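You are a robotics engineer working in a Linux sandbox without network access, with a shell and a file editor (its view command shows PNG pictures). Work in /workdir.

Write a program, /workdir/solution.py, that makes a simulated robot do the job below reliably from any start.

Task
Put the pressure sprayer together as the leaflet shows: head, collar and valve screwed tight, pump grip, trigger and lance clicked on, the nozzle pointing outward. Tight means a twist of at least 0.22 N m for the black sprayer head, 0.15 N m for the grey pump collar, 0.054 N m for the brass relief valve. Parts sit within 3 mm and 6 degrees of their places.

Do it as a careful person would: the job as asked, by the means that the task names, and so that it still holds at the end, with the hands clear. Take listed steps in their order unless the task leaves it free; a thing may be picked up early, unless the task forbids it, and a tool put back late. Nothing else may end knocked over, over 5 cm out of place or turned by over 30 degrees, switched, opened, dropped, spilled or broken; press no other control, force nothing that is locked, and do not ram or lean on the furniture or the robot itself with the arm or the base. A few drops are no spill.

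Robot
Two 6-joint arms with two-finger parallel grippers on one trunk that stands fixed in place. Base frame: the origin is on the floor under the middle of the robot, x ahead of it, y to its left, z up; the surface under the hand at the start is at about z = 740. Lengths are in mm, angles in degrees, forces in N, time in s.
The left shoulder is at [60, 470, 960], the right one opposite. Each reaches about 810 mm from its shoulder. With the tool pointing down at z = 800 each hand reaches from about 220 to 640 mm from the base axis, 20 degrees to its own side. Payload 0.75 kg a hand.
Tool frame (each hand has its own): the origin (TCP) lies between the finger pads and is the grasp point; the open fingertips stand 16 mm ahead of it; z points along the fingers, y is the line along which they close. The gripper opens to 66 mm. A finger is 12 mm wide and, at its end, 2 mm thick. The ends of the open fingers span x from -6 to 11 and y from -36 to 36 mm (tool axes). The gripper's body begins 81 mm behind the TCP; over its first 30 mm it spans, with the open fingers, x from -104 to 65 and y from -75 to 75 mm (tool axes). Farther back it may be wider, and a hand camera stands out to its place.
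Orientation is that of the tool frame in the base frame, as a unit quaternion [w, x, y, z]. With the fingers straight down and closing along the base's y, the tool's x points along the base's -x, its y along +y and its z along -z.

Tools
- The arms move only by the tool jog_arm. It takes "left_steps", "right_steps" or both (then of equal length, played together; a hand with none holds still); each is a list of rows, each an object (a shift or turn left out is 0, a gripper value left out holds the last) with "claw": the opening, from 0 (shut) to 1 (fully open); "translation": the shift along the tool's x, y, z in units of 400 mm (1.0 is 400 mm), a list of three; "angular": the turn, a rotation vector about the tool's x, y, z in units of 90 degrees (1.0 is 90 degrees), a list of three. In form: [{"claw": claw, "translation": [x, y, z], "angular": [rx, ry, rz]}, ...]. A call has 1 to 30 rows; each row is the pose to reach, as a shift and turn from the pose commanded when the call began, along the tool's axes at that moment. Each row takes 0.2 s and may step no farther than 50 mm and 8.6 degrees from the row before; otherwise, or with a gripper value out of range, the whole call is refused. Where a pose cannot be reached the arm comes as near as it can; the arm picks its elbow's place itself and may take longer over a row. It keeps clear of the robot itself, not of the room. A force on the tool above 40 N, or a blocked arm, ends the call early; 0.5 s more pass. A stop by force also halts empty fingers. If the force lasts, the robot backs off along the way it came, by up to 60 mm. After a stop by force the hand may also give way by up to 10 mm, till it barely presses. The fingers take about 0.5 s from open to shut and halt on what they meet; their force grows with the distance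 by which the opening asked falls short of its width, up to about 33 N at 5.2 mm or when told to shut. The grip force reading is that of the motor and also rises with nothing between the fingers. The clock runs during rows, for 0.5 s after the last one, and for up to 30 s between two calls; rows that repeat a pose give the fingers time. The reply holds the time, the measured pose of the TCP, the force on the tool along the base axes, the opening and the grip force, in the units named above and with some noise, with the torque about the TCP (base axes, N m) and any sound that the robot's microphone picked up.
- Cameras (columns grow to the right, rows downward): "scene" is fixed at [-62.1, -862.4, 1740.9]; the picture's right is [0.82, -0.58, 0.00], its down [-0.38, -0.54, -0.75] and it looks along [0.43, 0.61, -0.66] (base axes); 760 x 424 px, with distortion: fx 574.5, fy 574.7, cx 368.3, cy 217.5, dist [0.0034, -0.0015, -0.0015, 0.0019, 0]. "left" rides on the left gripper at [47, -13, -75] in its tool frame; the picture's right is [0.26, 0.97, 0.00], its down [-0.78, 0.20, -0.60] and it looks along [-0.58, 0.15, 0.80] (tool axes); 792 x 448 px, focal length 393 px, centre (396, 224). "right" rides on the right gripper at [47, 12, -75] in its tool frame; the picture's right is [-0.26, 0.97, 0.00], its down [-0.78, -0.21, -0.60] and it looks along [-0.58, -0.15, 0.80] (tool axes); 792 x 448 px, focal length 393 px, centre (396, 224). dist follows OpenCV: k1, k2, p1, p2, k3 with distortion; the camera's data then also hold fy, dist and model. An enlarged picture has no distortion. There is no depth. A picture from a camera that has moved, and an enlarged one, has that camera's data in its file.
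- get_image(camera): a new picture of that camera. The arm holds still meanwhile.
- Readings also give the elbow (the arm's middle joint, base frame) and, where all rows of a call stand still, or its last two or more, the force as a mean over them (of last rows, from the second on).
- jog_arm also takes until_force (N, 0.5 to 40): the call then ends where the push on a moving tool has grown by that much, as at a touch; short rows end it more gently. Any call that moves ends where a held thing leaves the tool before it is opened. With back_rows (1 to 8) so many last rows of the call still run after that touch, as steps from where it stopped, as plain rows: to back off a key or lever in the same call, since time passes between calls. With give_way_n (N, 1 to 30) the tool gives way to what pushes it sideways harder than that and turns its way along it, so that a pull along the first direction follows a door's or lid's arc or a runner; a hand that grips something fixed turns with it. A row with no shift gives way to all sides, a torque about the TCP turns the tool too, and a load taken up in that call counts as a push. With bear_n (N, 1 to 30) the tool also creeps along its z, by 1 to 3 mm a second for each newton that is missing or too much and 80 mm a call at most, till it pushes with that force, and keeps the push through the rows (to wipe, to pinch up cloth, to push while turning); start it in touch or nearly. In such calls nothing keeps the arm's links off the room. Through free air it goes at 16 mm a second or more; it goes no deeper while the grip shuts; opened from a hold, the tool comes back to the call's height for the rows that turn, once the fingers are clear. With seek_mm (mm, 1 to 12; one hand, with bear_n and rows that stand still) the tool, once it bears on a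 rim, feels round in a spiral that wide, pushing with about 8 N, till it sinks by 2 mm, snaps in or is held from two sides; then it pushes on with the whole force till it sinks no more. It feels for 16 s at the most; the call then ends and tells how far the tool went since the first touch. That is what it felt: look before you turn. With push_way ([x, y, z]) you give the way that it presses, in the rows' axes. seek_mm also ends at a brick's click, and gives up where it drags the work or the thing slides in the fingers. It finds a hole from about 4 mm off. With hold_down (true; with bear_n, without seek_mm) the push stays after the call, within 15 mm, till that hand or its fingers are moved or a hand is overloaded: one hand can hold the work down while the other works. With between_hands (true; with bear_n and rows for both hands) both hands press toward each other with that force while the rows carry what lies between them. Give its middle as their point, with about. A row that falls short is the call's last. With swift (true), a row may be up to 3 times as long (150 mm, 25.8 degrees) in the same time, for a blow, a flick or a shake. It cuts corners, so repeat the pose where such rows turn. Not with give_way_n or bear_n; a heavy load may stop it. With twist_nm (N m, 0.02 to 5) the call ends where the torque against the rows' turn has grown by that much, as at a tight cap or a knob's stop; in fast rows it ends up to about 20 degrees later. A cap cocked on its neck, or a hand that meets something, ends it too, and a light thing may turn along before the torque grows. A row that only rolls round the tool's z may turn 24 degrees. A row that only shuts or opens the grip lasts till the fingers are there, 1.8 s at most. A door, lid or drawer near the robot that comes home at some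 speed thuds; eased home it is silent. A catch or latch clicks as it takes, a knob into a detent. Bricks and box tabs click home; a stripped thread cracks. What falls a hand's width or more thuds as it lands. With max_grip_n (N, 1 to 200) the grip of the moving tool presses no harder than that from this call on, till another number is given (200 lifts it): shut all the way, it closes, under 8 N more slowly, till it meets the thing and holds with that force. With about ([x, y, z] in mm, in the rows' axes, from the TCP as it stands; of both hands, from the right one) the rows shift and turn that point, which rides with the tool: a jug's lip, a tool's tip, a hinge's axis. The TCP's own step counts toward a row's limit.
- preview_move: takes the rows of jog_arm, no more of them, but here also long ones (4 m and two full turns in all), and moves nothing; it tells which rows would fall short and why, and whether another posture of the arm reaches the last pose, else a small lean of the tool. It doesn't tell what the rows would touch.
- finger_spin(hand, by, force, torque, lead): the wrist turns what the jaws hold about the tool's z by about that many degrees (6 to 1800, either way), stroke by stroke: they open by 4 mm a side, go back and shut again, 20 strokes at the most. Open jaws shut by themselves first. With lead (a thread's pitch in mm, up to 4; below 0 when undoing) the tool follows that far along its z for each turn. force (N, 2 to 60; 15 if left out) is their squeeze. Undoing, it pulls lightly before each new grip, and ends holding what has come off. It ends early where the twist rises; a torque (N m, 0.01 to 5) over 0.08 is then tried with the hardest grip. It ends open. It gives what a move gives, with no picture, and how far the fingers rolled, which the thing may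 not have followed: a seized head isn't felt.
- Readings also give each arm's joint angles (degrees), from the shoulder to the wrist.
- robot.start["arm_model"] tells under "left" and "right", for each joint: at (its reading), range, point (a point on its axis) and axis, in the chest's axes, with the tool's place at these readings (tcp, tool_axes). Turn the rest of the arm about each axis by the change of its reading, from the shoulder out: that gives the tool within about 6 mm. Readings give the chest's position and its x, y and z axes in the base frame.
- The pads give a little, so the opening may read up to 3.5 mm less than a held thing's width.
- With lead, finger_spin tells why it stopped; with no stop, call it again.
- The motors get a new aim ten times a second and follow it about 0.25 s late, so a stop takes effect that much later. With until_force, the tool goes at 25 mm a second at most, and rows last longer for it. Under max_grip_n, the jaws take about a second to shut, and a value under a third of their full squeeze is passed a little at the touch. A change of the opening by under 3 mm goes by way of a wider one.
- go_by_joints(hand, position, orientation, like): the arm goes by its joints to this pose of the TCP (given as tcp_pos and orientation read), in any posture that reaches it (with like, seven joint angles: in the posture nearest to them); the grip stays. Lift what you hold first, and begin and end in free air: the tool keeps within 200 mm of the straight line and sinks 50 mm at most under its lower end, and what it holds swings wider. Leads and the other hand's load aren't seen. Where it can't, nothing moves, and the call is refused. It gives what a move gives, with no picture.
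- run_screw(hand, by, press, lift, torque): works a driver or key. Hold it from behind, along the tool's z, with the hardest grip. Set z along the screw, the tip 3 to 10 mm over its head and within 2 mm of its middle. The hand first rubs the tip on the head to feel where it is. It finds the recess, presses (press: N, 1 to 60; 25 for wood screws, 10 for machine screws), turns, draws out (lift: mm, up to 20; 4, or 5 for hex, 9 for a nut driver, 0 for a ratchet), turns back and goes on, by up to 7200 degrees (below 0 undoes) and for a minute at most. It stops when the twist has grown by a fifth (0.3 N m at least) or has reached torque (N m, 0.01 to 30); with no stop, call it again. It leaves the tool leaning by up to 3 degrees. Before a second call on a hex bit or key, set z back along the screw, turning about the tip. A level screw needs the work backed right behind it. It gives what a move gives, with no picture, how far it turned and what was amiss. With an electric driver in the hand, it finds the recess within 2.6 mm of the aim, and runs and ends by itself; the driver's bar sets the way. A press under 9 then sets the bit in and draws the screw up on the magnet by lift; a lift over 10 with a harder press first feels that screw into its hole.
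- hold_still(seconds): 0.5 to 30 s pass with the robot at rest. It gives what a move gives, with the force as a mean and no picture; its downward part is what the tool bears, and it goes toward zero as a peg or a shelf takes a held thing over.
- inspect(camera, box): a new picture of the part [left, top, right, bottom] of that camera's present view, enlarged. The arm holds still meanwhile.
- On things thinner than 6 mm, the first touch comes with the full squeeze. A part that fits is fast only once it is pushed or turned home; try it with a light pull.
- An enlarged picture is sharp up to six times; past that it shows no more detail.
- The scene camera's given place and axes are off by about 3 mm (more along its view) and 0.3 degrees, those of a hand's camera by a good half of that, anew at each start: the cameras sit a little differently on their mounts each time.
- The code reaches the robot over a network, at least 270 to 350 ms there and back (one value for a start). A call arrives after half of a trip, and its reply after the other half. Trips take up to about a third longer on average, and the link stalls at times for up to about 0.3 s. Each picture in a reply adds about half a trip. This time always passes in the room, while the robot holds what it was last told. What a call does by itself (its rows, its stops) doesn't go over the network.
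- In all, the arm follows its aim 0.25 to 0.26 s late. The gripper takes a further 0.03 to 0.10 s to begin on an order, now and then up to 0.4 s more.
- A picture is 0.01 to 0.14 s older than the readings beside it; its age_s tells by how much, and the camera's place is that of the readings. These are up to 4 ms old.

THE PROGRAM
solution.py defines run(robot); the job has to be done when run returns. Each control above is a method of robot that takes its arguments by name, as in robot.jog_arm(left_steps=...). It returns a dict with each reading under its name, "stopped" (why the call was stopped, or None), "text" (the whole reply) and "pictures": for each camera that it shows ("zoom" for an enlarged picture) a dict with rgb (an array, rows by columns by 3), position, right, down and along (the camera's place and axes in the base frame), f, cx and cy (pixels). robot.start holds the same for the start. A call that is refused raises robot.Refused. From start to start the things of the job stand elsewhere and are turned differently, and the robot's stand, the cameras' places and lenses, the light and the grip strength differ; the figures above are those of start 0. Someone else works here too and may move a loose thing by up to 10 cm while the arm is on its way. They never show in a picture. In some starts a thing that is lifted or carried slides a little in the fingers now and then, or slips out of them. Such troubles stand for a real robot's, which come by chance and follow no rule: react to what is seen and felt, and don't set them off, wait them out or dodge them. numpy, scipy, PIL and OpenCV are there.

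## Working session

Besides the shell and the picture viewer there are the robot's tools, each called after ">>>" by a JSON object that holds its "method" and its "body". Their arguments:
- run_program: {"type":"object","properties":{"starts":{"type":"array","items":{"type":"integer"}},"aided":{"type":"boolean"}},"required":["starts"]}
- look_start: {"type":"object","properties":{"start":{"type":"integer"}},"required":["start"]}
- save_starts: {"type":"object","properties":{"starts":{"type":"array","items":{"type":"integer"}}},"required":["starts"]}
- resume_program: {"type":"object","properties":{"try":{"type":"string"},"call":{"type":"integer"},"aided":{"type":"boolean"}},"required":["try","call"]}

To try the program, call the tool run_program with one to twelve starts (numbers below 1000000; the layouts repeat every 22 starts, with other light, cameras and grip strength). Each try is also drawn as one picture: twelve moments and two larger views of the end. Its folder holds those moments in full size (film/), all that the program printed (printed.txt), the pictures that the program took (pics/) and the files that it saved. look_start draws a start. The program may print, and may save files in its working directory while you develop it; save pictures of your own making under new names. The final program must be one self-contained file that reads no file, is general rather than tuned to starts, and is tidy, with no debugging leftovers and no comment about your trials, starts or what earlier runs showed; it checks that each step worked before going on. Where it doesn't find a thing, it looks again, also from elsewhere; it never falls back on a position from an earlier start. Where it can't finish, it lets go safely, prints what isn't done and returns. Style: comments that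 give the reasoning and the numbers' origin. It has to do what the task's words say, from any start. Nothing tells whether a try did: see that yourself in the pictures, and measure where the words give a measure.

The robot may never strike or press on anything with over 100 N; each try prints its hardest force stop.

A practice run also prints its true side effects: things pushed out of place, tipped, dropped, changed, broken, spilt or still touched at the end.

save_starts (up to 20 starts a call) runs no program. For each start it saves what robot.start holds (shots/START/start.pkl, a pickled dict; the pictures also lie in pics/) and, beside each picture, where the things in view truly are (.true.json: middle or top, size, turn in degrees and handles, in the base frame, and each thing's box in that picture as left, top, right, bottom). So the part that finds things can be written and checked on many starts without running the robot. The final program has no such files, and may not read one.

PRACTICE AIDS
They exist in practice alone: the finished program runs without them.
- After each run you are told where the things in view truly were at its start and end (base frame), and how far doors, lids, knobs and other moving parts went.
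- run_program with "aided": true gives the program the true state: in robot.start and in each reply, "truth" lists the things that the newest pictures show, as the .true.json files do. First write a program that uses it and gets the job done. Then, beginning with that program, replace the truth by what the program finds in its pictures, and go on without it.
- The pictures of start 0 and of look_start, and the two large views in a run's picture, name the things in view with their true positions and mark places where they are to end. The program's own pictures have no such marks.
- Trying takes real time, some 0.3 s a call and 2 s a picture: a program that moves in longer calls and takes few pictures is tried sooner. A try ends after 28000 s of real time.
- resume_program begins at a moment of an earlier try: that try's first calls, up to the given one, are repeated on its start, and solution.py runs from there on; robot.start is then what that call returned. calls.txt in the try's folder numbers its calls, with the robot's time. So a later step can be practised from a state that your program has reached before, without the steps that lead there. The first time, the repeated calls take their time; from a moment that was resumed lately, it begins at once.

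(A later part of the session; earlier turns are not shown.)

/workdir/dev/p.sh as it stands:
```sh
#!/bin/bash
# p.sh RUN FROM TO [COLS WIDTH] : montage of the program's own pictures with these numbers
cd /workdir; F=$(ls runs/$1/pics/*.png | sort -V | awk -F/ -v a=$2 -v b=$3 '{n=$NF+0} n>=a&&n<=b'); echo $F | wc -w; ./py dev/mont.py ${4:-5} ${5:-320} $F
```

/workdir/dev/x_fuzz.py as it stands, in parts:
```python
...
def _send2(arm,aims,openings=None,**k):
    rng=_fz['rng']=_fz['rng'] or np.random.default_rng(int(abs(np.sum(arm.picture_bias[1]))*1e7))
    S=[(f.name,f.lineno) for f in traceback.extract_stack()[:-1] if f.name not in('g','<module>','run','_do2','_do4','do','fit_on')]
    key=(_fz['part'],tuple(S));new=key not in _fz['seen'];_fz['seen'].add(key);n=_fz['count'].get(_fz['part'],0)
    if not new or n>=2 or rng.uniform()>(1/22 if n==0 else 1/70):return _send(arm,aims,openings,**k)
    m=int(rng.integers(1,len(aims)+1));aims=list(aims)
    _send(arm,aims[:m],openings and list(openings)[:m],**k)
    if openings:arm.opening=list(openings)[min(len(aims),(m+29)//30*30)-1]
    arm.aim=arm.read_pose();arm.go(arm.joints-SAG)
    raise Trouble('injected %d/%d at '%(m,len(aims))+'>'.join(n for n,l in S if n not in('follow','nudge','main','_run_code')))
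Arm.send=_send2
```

>>> {"method": "run_program", "body": {"starts": [202,203,204,205,207,208,209,210], "aided": true}}

```text
start 202: the program ran to its end; ended at 2301 s after 1331 calls; force stops 0; side effects: none; picture: runs/051_start202/film.png
truly, at the start (base frame, mm): teal sprayer flask middle [498.0, 153.0, 824.0], turned 62.0 degrees; white strainer tube middle [314.0, 152.0, 788.0], turned -94.0 degrees; red neck seal middle [470.0, 270.0, 759.0], turned -90.0 degrees; brass pump barrel middle [526.0, 403.0, 808.0], turned -56.0 degrees; piston rod middle [470.0, -90.0, 820.0], turned -90.0 degrees; black sprayer head middle [613.0, 0.0, 780.0], turned 144.0 degrees; grey pump collar middle [396.0, -318.0, 756.0], turned 64.0 degrees; yellow pump grip middle [644.0, -242.0, 764.0], turned -109.0 degrees; brass relief valve middle [417.0, -144.0, 761.0], turned 24.0 degrees; red thumb trigger middle [480.0, -311.0, 760.0], turned 166.0 degrees; brass spray lance middle [580.0, -285.0, 789.0], turned -90.0 degrees; sprayer kit board middle [560.0, 40.0, 776.0], turned -90.0 degrees
truly, at the end (base frame, mm): teal sprayer flask middle [285.0, -68.0, 815.0], turned -148.0 degrees; white strainer tube middle [285.0, -67.0, 853.0], turned 62.0 degrees; red neck seal middle [285.0, -68.0, 895.0], turned 132.0 degrees; brass pump barrel middle [285.0, -68.0, 882.0], turned 143.0 degrees; piston rod middle [284.0, -68.0, 898.0], turned 142.0 degrees; black sprayer head middle [277.0, -84.0, 907.0], turned 64.0 degrees; grey pump collar middle [285.0, -68.0, 937.0], turned -6.0 degrees; yellow pump grip middle [284.0, -68.0, 969.0], turned -75.0 degrees; brass relief valve middle [268.0, -104.0, 925.0], turned -17.0 degrees; red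 thumb trigger middle [255.0, -131.0, 924.0], turned -175.0 degrees; brass spray lance middle [314.0, -8.0, 945.0], turned 64.0 degrees

start 203: the program ran to its end; ended at 2346 s after 1248 calls; force stops 0; side effects: none; picture: runs/051_start203/film.png
truly, at the start (base frame, mm): teal sprayer flask middle [575.0, -55.0, 824.0], turned 175.0 degrees; white strainer tube middle [632.0, 371.0, 797.0], turned 136.0 degrees; red neck seal middle [520.0, 220.0, 759.0], turned -90.0 degrees; brass pump barrel middle [594.0, 207.0, 808.0], turned -23.0 degrees; piston rod middle [520.0, -140.0, 820.0], turned -90.0 degrees; black sprayer head middle [627.0, 89.0, 780.0], turned 177.0 degrees; grey pump collar middle [424.0, -32.0, 749.0], turned 141.0 degrees; yellow pump grip middle [335.0, -186.0, 755.0], turned 77.0 degrees; brass relief valve middle [458.0, 92.0, 761.0], turned 65.0 degrees; red thumb trigger middle [683.0, -253.0, 760.0], turned -5.0 degrees; brass spray lance middle [630.0, -335.0, 789.0], turned -90.0 degrees
truly, at the end (base frame, mm): teal sprayer flask middle [335.0, 97.0, 815.0], turned 166.0 degrees; white strainer tube middle [336.0, 97.0, 853.0], turned -135.0 degrees; red neck seal middle [336.0, 97.0, 895.0], turned 19.0 degrees; brass pump barrel middle [335.0, 98.0, 882.0], turned -48.0 degrees; piston rod middle [336.0, 97.0, 898.0], turned -87.0 degrees; black sprayer head middle [341.0, 114.0, 907.0], turned -110.0 degrees; grey pump collar middle [335.0, 97.0, 937.0], turned -8.0 degrees; yellow pump grip middle [336.0, 97.0, 969.0], turned -142.0 degrees; brass relief valve middle [349.0, 135.0, 925.0], turned 120.0 degrees; red thumb trigger middle [359.0, 163.0, 924.0], turned -95.0 degrees;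 brass spray lance middle [311.0, 35.0, 945.0], turned -112.0 degrees

start 204: the program ran to its end; ended at 2870 s after 1671 calls; force stops 0; side effects: none; picture: runs/051_start204/film.png
truly, at the start (base frame, mm): teal sprayer flask middle [615.0, 98.0, 824.0], turned 95.0 degrees; white strainer tube middle [673.0, 235.0, 797.0], turned 100.0 degrees; red neck seal middle [470.0, 270.0, 759.0], turned -90.0 degrees; brass pump barrel middle [509.0, 136.0, 808.0], turned 177.0 degrees; piston rod middle [470.0, -90.0, 820.0], turned -90.0 degrees; black sprayer head middle [380.0, 155.0, 776.0], turned 95.0 degrees; grey pump collar middle [657.0, -125.0, 758.0], turned 60.0 degrees; yellow pump grip middle [652.0, -297.0, 764.0], turned 98.0 degrees; brass relief valve middle [510.0, -103.0, 761.0], turned 16.0 degrees; red thumb trigger middle [374.0, 27.0, 751.0], turned -85.0 degrees; brass spray lance middle [580.0, -285.0, 789.0], turned -90.0 degrees; sprayer kit board middle [560.0, 40.0, 776.0], turned -90.0 degrees
truly, at the end (base frame, mm): teal sprayer flask middle [281.0, -104.0, 815.0], turned -156.0 degrees; white strainer tube middle [280.0, -104.0, 853.0], turned 135.0 degrees; red neck seal middle [280.0, -104.0, 895.0], turned 85.0 degrees; brass pump barrel middle [281.0, -104.0, 882.0], turned -59.0 degrees; black sprayer head middle [273.0, -120.0, 907.0], turned 64.0 degrees; grey pump collar middle [281.0, -104.0, 937.0], turned 95.0 degrees; yellow pump grip middle [280.0, -104.0, 969.0], turned 74.0 degrees; brass relief valve middle [263.0, -140.0, 925.0], turned 46.0 degrees; red thumb trigger middle [250.0, -167.0, 924.0], turned -137.0 degrees; brass spray lance middle [310.0, -45.0, 945.0], turned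 63.0 degrees

start 205: the program ran to its end; ended at 2233 s after 1301 calls; force stops 0; side effects: none; picture: runs/051_start205/film.png
truly, at the start (base frame, mm): teal sprayer flask middle [456.0, 69.0, 824.0], turned 70.0 degrees; white strainer tube middle [431.0, 409.0, 797.0], turned 111.0 degrees; red neck seal middle [452.0, 260.0, 759.0], turned -88.0 degrees; brass pump barrel middle [534.0, 430.0, 808.0], turned 94.0 degrees; piston rod middle [462.0, -100.0, 820.0], turned -88.0 degrees; black sprayer head middle [628.0, 132.0, 780.0], turned 178.0 degrees; grey pump collar middle [429.0, -40.0, 758.0], turned -92.0 degrees; yellow pump grip middle [672.0, -76.0, 764.0], turned -59.0 degrees; brass relief valve middle [609.0, -241.0, 761.0], turned 179.0 degrees; red thumb trigger middle [617.0, -110.0, 760.0], turned -43.0 degrees; brass spray lance middle [577.0, -292.0, 789.0], turned -88.0 degrees; sprayer kit board middle [548.0, 32.0, 776.0], turned -88.0 degrees
truly, at the end (base frame, mm): teal sprayer flask middle [238.0, -32.0, 815.0], turned 158.0 degrees; white strainer tube middle [238.0, -32.0, 853.0], turned -179.0 degrees; red neck seal middle [238.0, -32.0, 895.0], turned -94.0 degrees; brass pump barrel middle [238.0, -32.0, 882.0], turned 31.0 degrees; piston rod middle [238.0, -32.0, 898.0], turned -124.0 degrees; black sprayer head middle [247.0, -16.0, 907.0], turned -120.0 degrees; grey pump collar middle [238.0, -32.0, 937.0], turned 44.0 degrees; yellow pump grip middle [238.0, -32.0, 970.0], turned -30.0 degrees; brass relief valve middle [258.0, 3.0, 925.0], turned -139.0 degrees; red thumb trigger middle [273.0, 29.0, 924.0], turned -104.0 degrees; brass spray lance middle [205.0, -89.0, 945.0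], turned -121.0 degrees

start 207: the program ran to its end; ended at 2841 s after 1645 calls; force stops 0; side effects: none; picture: runs/051_start207/film.png
truly, at the start (base frame, mm): teal sprayer flask middle [379.0, -27.0, 822.0], turned 57.0 degrees; white strainer tube middle [531.0, -166.0, 797.0], turned -112.0 degrees; red neck seal middle [470.0, 170.0, 759.0], turned -90.0 degrees; brass pump barrel middle [539.0, 153.0, 808.0], turned 92.0 degrees; piston rod middle [470.0, -190.0, 820.0], turned -90.0 degrees; black sprayer head middle [541.0, 316.0, 780.0], turned 11.0 degrees; grey pump collar middle [499.0, -357.0, 758.0], turned -159.0 degrees; yellow pump grip middle [408.0, -371.0, 764.0], turned -175.0 degrees; brass relief valve middle [686.0, -164.0, 761.0], turned 146.0 degrees; red thumb trigger middle [693.0, -97.0, 760.0], turned 176.0 degrees; brass spray lance middle [580.0, -385.0, 789.0], turned -90.0 degrees; sprayer kit board middle [560.0, -60.0, 776.0], turned -90.0 degrees
truly, at the end (base frame, mm): teal sprayer flask middle [299.0, -44.0, 815.0], turned -168.0 degrees; brass pump barrel middle [299.0, -44.0, 882.0], turned 157.0 degrees; piston rod middle [299.0, -44.0, 898.0], turned 69.0 degrees; black sprayer head middle [309.0, -60.0, 907.0], turned 123.0 degrees; grey pump collar middle [299.0, -44.0, 937.0], turned -171.0 degrees; yellow pump grip middle [299.0, -44.0, 969.0], turned -54.0 degrees; brass relief valve middle [321.0, -78.0, 925.0], turned -167.0 degrees; red thumb trigger middle [337.0, -103.0, 924.0], turned -76.0 degrees; brass spray lance middle [264.0, 11.0, 945.0], turned 123.0 degrees

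start 208: the program ran to its end; ended at 2186 s after 1239 calls; force stops 0; side effects: none; picture: runs/051_start208/film.png
truly, at the start (base frame, mm): teal sprayer flask middle [364.0, -94.0, 820.0], turned 99.0 degrees; white strainer tube middle [541.0, 410.0, 797.0], turned -59.0 degrees; red neck seal middle [470.0, 270.0, 759.0], turned -90.0 degrees; brass pump barrel middle [533.0, 199.0, 808.0], turned -175.0 degrees; piston rod middle [470.0, -90.0, 820.0], turned -90.0 degrees; black sprayer head middle [382.0, 358.0, 778.0], turned 20.0 degrees; grey pump collar middle [375.0, -258.0, 749.0], turned -149.0 degrees; yellow pump grip middle [642.0, -87.0, 764.0], turned -44.0 degrees; brass relief valve middle [532.0, -274.0, 761.0], turned -24.0 degrees; red thumb trigger middle [473.0, 48.0, 760.0], turned -53.0 degrees; brass spray lance middle [580.0, -285.0, 789.0], turned -90.0 degrees; sprayer kit board middle [560.0, 40.0, 776.0], turned -90.0 degrees
truly, at the end (base frame, mm): teal sprayer flask middle [289.0, -37.0, 815.0], turned 27.0 degrees; white strainer tube middle [289.0, -38.0, 853.0], turned 64.0 degrees; red neck seal middle [289.0, -37.0, 895.0], turned -137.0 degrees; brass pump barrel middle [288.0, -37.0, 882.0], turned 147.0 degrees; piston rod middle [289.0, -37.0, 898.0], turned -131.0 degrees; black sprayer head middle [306.0, -44.0, 907.0], turned 157.0 degrees; grey pump collar middle [289.0, -37.0, 937.0], turned 74.0 degrees; yellow pump grip middle [289.0, -37.0, 970.0], turned -36.0 degrees; brass relief valve middle [326.0, -53.0, 925.0], turned 117.0 degrees; red thumb trigger middle [353.0, -65.0, 925.0], turned 28.0 degrees; brass spray lance middle [580.0, -285.0, 789.0], turned -90.0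 degrees

start 209: the program ran to its end; ended at 589 s after 356 calls; force stops 0; side effects: none; picture: runs/051_start209/film.png
truly, at the start (base frame, mm): teal sprayer flask middle [568.0, 69.0, 824.0], turned 13.0 degrees; white strainer tube middle [677.0, 288.0, 797.0], turned -68.0 degrees; red neck seal middle [470.0, 270.0, 759.0], turned -90.0 degrees; brass pump barrel middle [324.0, 172.0, 799.0], turned 17.0 degrees; piston rod middle [470.0, -90.0, 820.0], turned -90.0 degrees; black sprayer head middle [534.0, 456.0, 780.0], turned -26.0 degrees; grey pump collar middle [429.0, 37.0, 758.0], turned 139.0 degrees; yellow pump grip middle [516.0, -49.0, 764.0], turned 74.0 degrees; brass relief valve middle [637.0, -109.0, 761.0], turned 77.0 degrees; red thumb trigger middle [514.0, -230.0, 760.0], turned 58.0 degrees; brass spray lance middle [580.0, -285.0, 789.0], turned -90.0 degrees; sprayer kit board middle [560.0, 40.0, 776.0], turned -90.0 degrees
truly, at the end (base frame, mm): teal sprayer flask middle [290.0, -38.0, 815.0], turned -32.0 degrees; white strainer tube middle [290.0, -39.0, 853.0], turned -129.0 degrees; red neck seal middle [289.0, -40.0, 895.0], turned -43.0 degrees; brass pump barrel middle [324.0, 172.0, 799.0], turned 17.0 degrees; piston rod middle [471.0, -90.0, 820.0], turned -90.0 degrees; black sprayer head middle [310.0, 371.0, 771.0], turned 45.0 degrees; grey pump collar middle [430.0, 37.0, 758.0], turned 139.0 degrees; yellow pump grip middle [517.0, -49.0, 764.0], turned 74.0 degrees; brass relief valve middle [638.0, -109.0, 761.0], turned 76.0 degrees; red thumb trigger middle [515.0, -230.0, 760.0], turned 58.0 degrees; brass spray lance middle [580.0, -285.0, 789.0], turned -90.0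 degrees

start 210: the program ran to its end; ended at 2243 s after 1233 calls; force stops 0; side effects: none; picture: runs/051_start210/film.png
truly, at the start (base frame, mm): teal sprayer flask middle [386.0, 118.0, 822.0], turned -64.0 degrees; white strainer tube middle [634.0, -107.0, 797.0], turned -65.0 degrees; red neck seal middle [473.0, 271.0, 759.0], turned -90.0 degrees; brass pump barrel middle [654.0, 307.0, 808.0], turned -130.0 degrees; piston rod middle [474.0, -89.0, 820.0], turned -90.0 degrees; black sprayer head middle [708.0, 177.0, 780.0], turned 117.0 degrees; grey pump collar middle [476.0, -344.0, 758.0], turned -127.0 degrees; yellow pump grip middle [560.0, -121.0, 764.0], turned 77.0 degrees; brass relief valve middle [670.0, -254.0, 761.0], turned -122.0 degrees; red thumb trigger middle [474.0, -172.0, 760.0], turned -111.0 degrees; brass spray lance middle [585.0, -284.0, 789.0], turned -90.0 degrees; sprayer kit board middle [564.0, 41.0, 776.0], turned -90.0 degrees
truly, at the end (base frame, mm): teal sprayer flask middle [260.0, -39.0, 815.0], turned 170.0 degrees; red neck seal middle [261.0, -39.0, 895.0], turned -36.0 degrees; brass pump barrel middle [260.0, -38.0, 882.0], turned 169.0 degrees; piston rod middle [261.0, -38.0, 898.0], turned -33.0 degrees; black sprayer head middle [265.0, -56.0, 907.0], turned 103.0 degrees; yellow pump grip middle [261.0, -38.0, 969.0], turned 45.0 degrees; brass spray lance middle [354.0, -274.0, 747.0], turned 58.0 degrees
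```

```bash
cd /workdir; for d in runs/051*; do echo $d; grep "PRINT\|CRASH" $d/out.txt | sed 's/ p[0-9]* [0-9]*s\] PRINT//; s/injected//; s/bring>//; s/>set_fingers/>sf/; s/>travel>fly/>tf/' | cut -c1-110; done
```

```text
runs/051_start202
[71 flask:  10/12 at _run_module_as_main>stand_flask>put>tf
[199 seal:  1/1 at _run_module_as_main>release>relax
[292 head:  3/19 at _run_module_as_main>begin>take_place>approach>travel>park>tf
[365 head:  1/2 at _run_module_as_main>take_place>settle
[447 rod:  25/47 at _run_module_as_main>take>grasp>approach>tf
[610 collar:  1/15 at _run_module_as_main>run_down>take_place
[688 grip:  12/17 at _run_module_as_main>enter>measure>watch_mouth>watch>fly
[776 valve:  5/5 at _run_module_as_main>begin>take_place>settle
[803 valve:  1/1 at _run_module_as_main>run_down>strokes>relax
[811 valve:  2/6 at _run_module_as_main>recover>back_off>glide
[924 valve:  1/1 at _run_module_as_main>tighten
[977 valve:  2/2 at _run_module_as_main>tighten>relax
[1156 lance:  2/13 at _run_module_as_main>prove>begin>take_place>approach>tf
[1225 lance:  1/2 at _run_module_as_main>enter>sink
[1327 The sprayer is put together.
runs/051_start203
[185 head:  2/5 at _run_module_as_main>take>grasp>glide
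[303 head:  1/3 at _run_module_as_main>take_place>settle
[367 barrel:  13/23 at _run_module_as_main>enter>measure>watch_mouth>watch>fly
[666 valve:  2/4 at _run_module_as_main>begin>watch>fly
[781 valve:  2/4 at _run_module_as_main>tighten
[947 trigger:  3/4 at _run_module_as_main>enter>glide
[951 trigger:  3/3 at _run_module_as_main>recover>open>sf
[1046 lance:  5/5 at _run_module_as_main>face>turn_sprayer>begin>take_place>glide
[1089 lance:  2/2 at _run_module_as_main>take>grasp>approach>settle
[1122 lance:  13/13 at _run_module_as_main>hold_over>watch_mouth>watch>fly
[1152 lance:  2/3 at _run_module_as_main>enter>glide
[1244 The sprayer is put together.
runs/051_start204
[79 flask: the right arm was stopped in row 1 (left hand): the held thing left the tool; the commanded pose is
[118 flask:  2/2 at _run_module_as_main>stand_flask>put>settle
[193 strainer:  4/14 at _run_module_as_main>hold_over>watch_mouth>watch>fly
[266 seal: the sprayer is not where it stood
[305 seal:  2/3 at _run_module_as_main>release>open>sf
[359 head:  2/3 at _run_module_as_main>take>grasp>sf
[479 head:  5/30 at _run_module_as_main>begin>watch>fly
[565 head:  4/5 at _run_module_as_main>tighten>turned>glide
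[630 barrel: the barrel can't be brought to its place as it is held
[639 barrel: the barrel can't be brought to its place as it is held
[721 rod:  23/79 at _run_module_as_main>take>grasp>approach>tf
[837 collar:  13/18 at _run_module_as_main>begin>take_place>approach>travel>park>tf
[856 collar:  2/2 at _run_module_as_main>begin>take_place>settle
[864 collar:  2/6 at _run_module_as_main>recover>back_off>glide
[920 collar:  2/2 at _run_module_as_main>tighten>relax
[974 grip:  2/2 at _run_module_as_main>take>grasp>sf
[1032 grip:  8/21 at _run_module_as_main>enter>measure>watch_mouth>watch>fly
[1077 valve:  1/2 at _run_module_as_main>take>grasp>sf
[1080 valve:  1/1 at _run_module_as_main>recover>relax
[1113 valve:  5/6 at _run_module_as_main>enter>glide
[1247 valve:  2/4 at _run_module_as_main>tighten
[1257 valve:  1/3 at _run_module_as_main>recover>is_on_sprayer>watch>fly
[1469 trigger:  3/3 at _run_module_as_main>click>lower>glide
[1490 trigger:  2/2 at _run_module_as_main>take>grasp>settle
[1535 lance:  1/2 at _run_module_as_main>prove>tighten
[1582 lance:  1/7 at _run_module_as_main>prove>back_off>glide
[1666 The sprayer is put together.
runs/051_start205
[169 seal:  2/6 at _run_module_as_main>line_up>approach>tf
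[179 seal:  1/3 at _run_module_as_main>recover>is_on_sprayer>watch>fly
[416 rod:  2/2 at _run_module_as_main>enter>settle
[490 collar:  1/2 at _run_module_as_main>enter>settle
[541 collar:  1/1 at _run_module_as_main>enter>relax
[556 collar:  2/3 at _run_module_as_main>recover>put_aside>put>settle
[711 grip:  12/20 at _run_module_as_main>hold_over>tf
[714 grip:  1/1 at _run_module_as_main>recover>relax
[789 grip:  3/3 at _run_module_as_main>click>release>open>sf
[852 valve:  3/4 at _run_module_as_main>enter>glide
[1113 trigger:  18/20 at _run_module_as_main>take>grasp>approach>tf
[1198 lance:  8/18 at _run_module_as_main>take>grasp>approach>tf
[1222 lance:  1/2 at _run_module_as_main>take>grasp>sf
[1260 lance:  2/2 at _run_module_as_main>enter>settle
[1296 The sprayer is put together.
runs/051_start207
[173 seal:  1/2 at _run_module_as_main>line_up>sf
[216 head: the left arm was stopped in row 10 (left hand): the held thing left the tool; the commanded pose is
[277 head:  18/22 at _run_module_as_main>enter>measure>watch_mouth>watch>fly
[437 head:  2/5 at _run_module_as_main>run_down>take_place>glide
[495 head:  2/6 at _run_module_as_main>take_place>glide
[911 collar:  6/8 at _run_module_as_main>back_off>glide
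[1014 valve:  1/2 at _run_module_as_main>take>grasp>sf
[1074 valve:  2/32 at _run_module_as_main>begin>take_place>approach>travel>park>tf
[1098 valve:  6/16 at _run_module_as_main>begin>watch>fly
[1201 valve:  1/1 at _run_module_as_main>tighten
[1245 valve:  1/1 at _run_module_as_main>tighten>mean_twist
[1392 lance:  1/2 at _run_module_as_main>prove>tighten>sf
[1465 lance:  2/2 at _run_module_as_main>enter>settle
[1497 lance: no grasp reaches the lance where it lies
[1607 lance:  3/3 at _run_module_as_main>click>release>open>sf
[1642 The sprayer is put together.
runs/051_start208
[128 strainer:  1/3 at _run_module_as_main>release>open>sf
[138 strainer:  5/6 at _run_module_as_main>recover>is_on_sprayer>watch>fly
[205 seal:  3/3 at _run_module_as_main>line_up>open>sf
[215 seal:  1/11 at _run_module_as_main>recover>is_on_sprayer>watch>fly
[255 head:  1/2 at _run_module_as_main>take>grasp>sf
[265 head:  7/7 at _run_module_as_main>recover>confirm>look_round>watch>fly
[342 head:  20/23 at _run_module_as_main>begin>take_place>approach>travel>park>tf
[484 rod:  2/5 at _run_module_as_main>take>grasp>glide
[513 rod:  18/20 at _run_module_as_main>hold_over>watch_mouth>watch>fly
[557 rod:  9/22 at _run_module_as_main>enter>measure>watch_mouth>watch>fly
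[680 collar:  1/3 at _run_module_as_main>release>open>sf
[690 collar:  3/4 at _run_module_as_main>recover>is_on_sprayer>watch>fly
[788 grip:  8/8 at _run_module_as_main>enter>measure>watch_mouth>watch>fly
[797 grip:  6/7 at _run_module_as_main>recover>release>back_off>glide
[830 grip:  4/4 at _run_module_as_main>click>release>back_off>sink
[1113 trigger:  2/2 at _run_module_as_main>take>grasp>settle
[1122 trigger:  2/4 at _run_module_as_main>recover>back_off>sink
[1132 trigger:  5/15 at _run_module_as_main>recover>confirm>look_round>watch>fly
[1145 trigger:  5/21 at _run_module_as_main>take>grasp>approach>travel>park>tf
[1212 trigger:  3/3 at _run_module_as_main>click>lower>glide
[1232 trigger:  3/4 at _run_module_as_main>take>grasp>glide
[1232 Stopped, because the trigger would not go on in 6 attempts. Not done: trigger, lance.
runs/051_start209
[112 strainer:  2/3 at _run_module_as_main>enter>sink
[232 head:  2/2 at _run_module_as_main>hold_over>watch_mouth>watch>fly
[250 head:  2/5 at _run_module_as_main>enter>glide
[266 head:  1/1 at _run_module_as_main>recover>put_aside>put>settle>relax
[290 head:  1/2 at _run_module_as_main>enter>settle
[308 head:  1/1 at _run_module_as_main>recover>put_aside>put>release>relax
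[341 head:  1/1 at _run_module_as_main>enter>relax
[341 Stopped, because the head would not go on in 6 attempts. Not done: head, barrel, rod, collar, grip, valve
runs/051_start210
[66 flask:  1/2 at _run_module_as_main>stand_flask>take>grasp>sf
[122 strainer:  7/21 at _run_module_as_main>hold_over>travel>park>tf
[160 strainer:  1/3 at _run_module_as_main>release>open>sf
[277 head:  1/1 at _run_module_as_main>enter>relax
[364 head:  1/1 at _run_module_as_main>tighten>mean_twist
[686 grip:  4/7 at _run_module_as_main>click>release>back_off>glide
[694 grip:  5/6 at _run_module_as_main>recover>back_off>glide
[729 grip:  4/4 at _run_module_as_main>click>release>back_off>sink
[796 valve:  2/2 at _run_module_as_main>begin>take_place>approach>settle
[1028 trigger:  2/2 at _run_module_as_main>take>grasp>sf
[1031 trigger:  1/1 at _run_module_as_main>recover>relax
[1099 lance:  1/5 at _run_module_as_main>prove>begin>take_place>glide
[1103 lance:  2/3 at _run_module_as_main>recover>open>sf
[1113 lance:  10/17 at _run_module_as_main>recover>confirm>look_round>watch>fly
[1179 lance:  1/4 at _run_module_as_main>enter>glide
[1209 lance:  6/8 at _run_module_as_main>take>grasp>seek>confirm>look_round>watch>fly
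[1227 lance: the fingers are held up on their way to the lance
[1227 Stopped, because the lance would not go on in 6 attempts. Not done: lance.
```

```bash
cd /workdir; dev/p.sh 051_start210 1179 1228 2>/dev/null | grep -v "watch" | cut -c1-160 | head -50; echo; awk -F'[[ ]' '$2>=1465 && $2<=1590' runs/051_start207/out.txt | grep -v "watch\|settle\|fit()\|locate" | cut -c1-150 | head -40;  awk -F'[[ ]' '$2>=612 && $2<=632' runs/051_start204/out.txt | grep -v "watch\|settle\|locate" | cut -c1-150
```

```text
8

[1465 p3186 2441s] recover(lance regrasp=True)
[1475 p3203 2452s] .put_aside(R)
[1475 p3203 2452s] ..put(R)
[1476 p3215 2461s] ...travel(R) ->   cpu3
[1479 p3220 2464s] ...release(R)
[1482 p3240 2470s] face(lance) ->  y65 cpu14
[1482 p3245 2470s] plans plan(l c0.6 h27 pitch65 roll0 yaw0) plan(l c0.8 h27 pitch65 roll0 yaw0) cpu5
[1482 p3245 2470s] grasp(lance)
[1484 p3270 2501s] .travel(L) ->   cpu2
[1488 p3276 2506s] .seek(lance)
[1493 p3295 2518s] ..find(lance least=0.26) -> 0.44  cpu5
[1493 p3295 2518s] ..confirm(lance)
[1497 p3306 2530s] ...search(lance) -> 0.60 lance q0.60 d[-0.   1.3 -0.3] r[3.4 0.1 5.4] ll 
[1497 p3306 2530s] ..confirm -> True  
[1497 p3306 2530s] .seek ->  [461.9  20.5 756.1] t90 true [465.0, 19.0, 756.0] y27 t90 cpu7
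[1497 p3309 2530s] plans cpu3
[1497 p3309 2530s] turn_over(lance False)
[1497 p3392 2530s] turn_over -> False  cpu81
[1497 p3392 2530s] make_room(lance)
[1497 p3392 2530s] make_room -> False  
[1497 p3392 2530s] PRINT lance: no grasp reaches the lance where it lies
[1497 p3392 2530s] recover(lance regrasp=False)
[1504 p3415 2570s] .is_on_sprayer(lance)
[1504 p3415 2570s] .is_on_sprayer -> False  
[1504 p3415 2570s] .confirm(lance)
[1508 p3420 2575s] ..search(lance) -> 0.61 lance q0.61 d[ 0.2 -0.  -0. ] r[0.  0.1 0.1] ll 
[1508 p3420 2575s] .confirm -> True  
[1508 p3493 2575s] .turn_sprayer(300)
[1518 p3523 2618s] ..look() -> 0.00 true [303.0, -48.0, 937.0] y132 t0 
[1521 p3542 2630s] ..strokes(187.52) ->  M0.05 
[1523 p3544 2630s] ..look() -> 0.00 true [298.0, -47.0, 937.0] y-54 t0 
[1532 p3567 2651s] ..strokes(117.21) ->  M0.12 
[1534 p3570 2651s] ..look() -> 0.00 true [298.0, -45.0, 937.0] y-169 t0 
[1535 p3572 2655s] face(lance) ->  y124 cpu75
[1535 p3576 2655s] plans plan(l c6.8 h30 pitch10 roll180 yaw0) plan(l c6.8 h30 pitch15 roll180 yaw0) cpu4
[1535 p3576 2655s] grasp(lance)
[1561 p3611 2693s] grasp -> plan(l c6.8 h30 pitch10 roll180 yaw0) w14.2 q[-48.  63.  42.  -9.  67.  16.] 
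[1562 p3614 2695s] hold_over(L)
[1571 p3648 2715s] enter(L 182 head)
[1574 p3654 2720s] .measure(L 182 head sides=2) ->  rel[4.3 1.6 8.7] tilt0.3 
[615 p1321 1068s] tighten() -> 0.47  
[617 p1323 1068s] .fit() -> [head] head q0.61 d[ 2.  -2.6  0.2] r[-0.   0.  11.3] rl 
[617 p1323 1068s] look() -> 0.36 true [300.0, -80.0, 907.0] y-151 t0 
[618 p1324 1071s] DONE head 491s 277 calls cpu36
[618 p1324 1071s] CHECKPOINT barrel call 618
[618 p1325 1071s] plans plan(l c1.2 h116 pitch60 roll0 yaw90) plan(l c1.2 h116 pitch60 roll0 yaw150) cpu1
[618 p1325 1071s] grasp(barrel)
[620 p1328 1076s] .fit() -> [barrel] barrel q0.78 d[ 0.3 -0.3  1.4] r[-0.1 -0.2 -0. ] l 
[622 p1330 1079s] .fit() -> [barrel] barrel q0.77 d[ 0.   0.1 -0.1] r[ 0. -0.  0.] l 
[628 p1336 1088s] grasp -> plan(l c1.2 h116 pitch60 roll0 yaw90) w29.8 q[-41.  31.  87.  23.  39. -52.] 
[629 p1338 1090s] hold_over(L)
[630 p1339 1090s] .fit() -> [barrel] barrel q0.70 d[ 4.6 -0.9  0.1] r[-2.8 -6.  -0. ] l 
[630 p1339 1090s] !! hold_over(L) NoWay the barrel can't be brought to its place as it is held
[630 p1339 1090s] PRINT barrel: the barrel can't be brought to its place as it is held
[630 p1339 1090s] recover(barrel regrasp=False)
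```

```bash
cd /workdir && ls src dev cache && wc -l src/*.py && grep -n ATTEMPTS src/*.py
```

```text
cache:
-110_6610_19786_start.pkl
-1465_9466_19479_start.pkl
-158_-8773_17448_start.pkl
-1757_6019_17314_start.pkl
-2646_6728_18150_start.pkl
-343_5547_19792_start.pkl
-696_9145_19260_start.pkl
-704_9505_19901_start.pkl
-743_8984_20277_start.pkl
113_-7942_17332_start.pkl
1302_-6750_19071_start.pkl
1336_-7458_14933_start.pkl
1342_8366_14124_start.pkl
1425_-9751_15705_start.pkl
1426_-8595_12724_start.pkl
1434_7580_15325_start.pkl
1434_878_18359_start.pkl
1443_-8755_17660_start.pkl
1513_5889_16364_start.pkl
1553_-3974_17464_start.pkl
157_2367_21347_start.pkl
1601_-10234_15873_start.pkl
1665_8413_14126_start.pkl
1707_-4183_16883_start.pkl
1718_-7092_15424_start.pkl
1722_6394_14751_start.pkl
1736_-8007_14336_start.pkl
1755_-8507_19244_start.pkl
1783_7784_14336_start.pkl
1896_-6080_19669_start.pkl
1929_-7720_19080_start.pkl
194_-7447_19331_start.pkl
1988_-9999_17796_start.pkl
2069_9266_11579_start.pkl
2115_-10278_16074_start.pkl
2135_-7366_14544_start.pkl
2138_-7869_14216_start.pkl
2170_8003_16695_start.pkl
2175_-5803_15800_start.pkl
2227_-7757_17217_start.pkl
2267_6171_15242_start.pkl
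2292_7667_14673.pkl
2292_7667_14673_start.pkl
2302_-6730_14766_start.pkl
2320_8165_15150_start.pkl
2327_-8087_16904_start.pkl
2393_-4072_19666_start.pkl
2408_-10816_15915_start.pkl
2414_-5266_17389_start.pkl
2439_-6799_14852_start.pkl
2527_7560_14216_start.pkl
2543_-1192_18695_start.pkl
2546_-6888_15314_start.pkl
2550_-6278_15687_start.pkl
2550_6771_14277_start.pkl
2606_-6593_15248_start.pkl
2620_-5734_16225_start.pkl
2642_6673_14367_start.pkl
2649_6034_15376_start.pkl
2652_7629_15813_start.pkl
2653_-7087_14622_start.pkl
2674_-7499_14579_start.pkl
2693_-7657_18683_start.pkl
2708_8256_15235_start.pkl
2759_-6680_15057_start.pkl
2781_-1692_18800_start.pkl
2832_-6237_15546_start.pkl
2889_8284_13918_start.pkl
2900_-6111_16440_start.pkl
2912_-7144_14570_start.pkl
3020_6371_16327_start.pkl
3123_-4931_16946_start.pkl
3398_-4830_17195_start.pkl
3520_-6391_15598_start.pkl
3526_-7705_14521_start.pkl
3563_-6419_15060_start.pkl
3601_-6483_15701_start.pkl
3699_-7027_15530_start.pkl
3716_-5686_16841_start.pkl
3880_-7105_15459_start.pkl
755_7238_15346_start.pkl
791_5020_17720_start.pkl
817_-6489_18159_start.pkl
827_7416_14566_start.pkl
837_-9766_17563_start.pkl
862_-10136_17216_start.pkl
cal_044_start150.pkl
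cal_044_start151.pkl
cal_044_start152.pkl
cal_044_start153.pkl
cal_044_start155.pkl
cal_044_start156.pkl
cal_044_start158.pkl
cal_044_start159.pkl
cal_044_start161.pkl
cal_044_start165.pkl
cal_044_start166.pkl
cal_044_start170.pkl
cal_046_start171.pkl
cal_046_start175.pkl
cal_046_start176.pkl
cal_046_start178.pkl
cal_046_start179.pkl
cal_046_start182.pkl
cal_046_start184.pkl
cal_046_start185.pkl
cal_046_start188.pkl
cal_046_start190.pkl
lev_046_start171.pkl
lev_046_start184.pkl
solution_041.py
src_038
src_039
src_040
src_041
src_046

dev:
__pycache__
a1.py
a2.py
a3.py
a4.py
base.py
core.py
e.py
ed.py
fake.py
forces.py
g.sh
gt.py
hook.py
jl.py
lab.py
last.sh
loose.py
mem.sh
mont.py
o.py
o.sh
p.sh
par.sh
prod.py
ramp.py
refine.py
replay.py
s.sh
sfm.py
shapes0.py
src_lab
stiff.py
t1.py
t_blocked.py
t_body.py
t_colour.py
t_false.py
t_find.py
t_level.py
t_lying.py
t_plans.py
t_plat.py
t_survey.py
tight.py
tilt.py
x1.py
x2.py
x3.py
x4.py
x5.py
x6.py
x7.py
x_after.py
x_boss.py
x_drop.py
x_fuzz.py
x_ramp.py
x_ramp2.py

src:
10_geometry.py
20_solids.py
25_parts.py
30_arm.py
40_camera.py
50_fitting.py
55_finding.py
60_pilot.py
65_grasps.py
70_eyes.py
75_hands.py
80_sprayer.py
85_screwing.py
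90_job.py
   153 src/10_geometry.py
   200 src/20_solids.py
   116 src/25_parts.py
   290 src/30_arm.py
   240 src/40_camera.py
   146 src/50_fitting.py
   217 src/55_finding.py
   202 src/60_pilot.py
   150 src/65_grasps.py
   165 src/70_eyes.py
   163 src/75_hands.py
   183 src/80_sprayer.py
   238 src/85_screwing.py
   387 src/90_job.py
  2850 total
src/90_job.py:5:ATTEMPTS = 6        # for each part
src/90_job.py:33:        for attempt in range(first_attempt, ATTEMPTS):
src/90_job.py:40:        raise Lost(f"the {part.name} would not go on in {ATTEMPTS} attempts")
```

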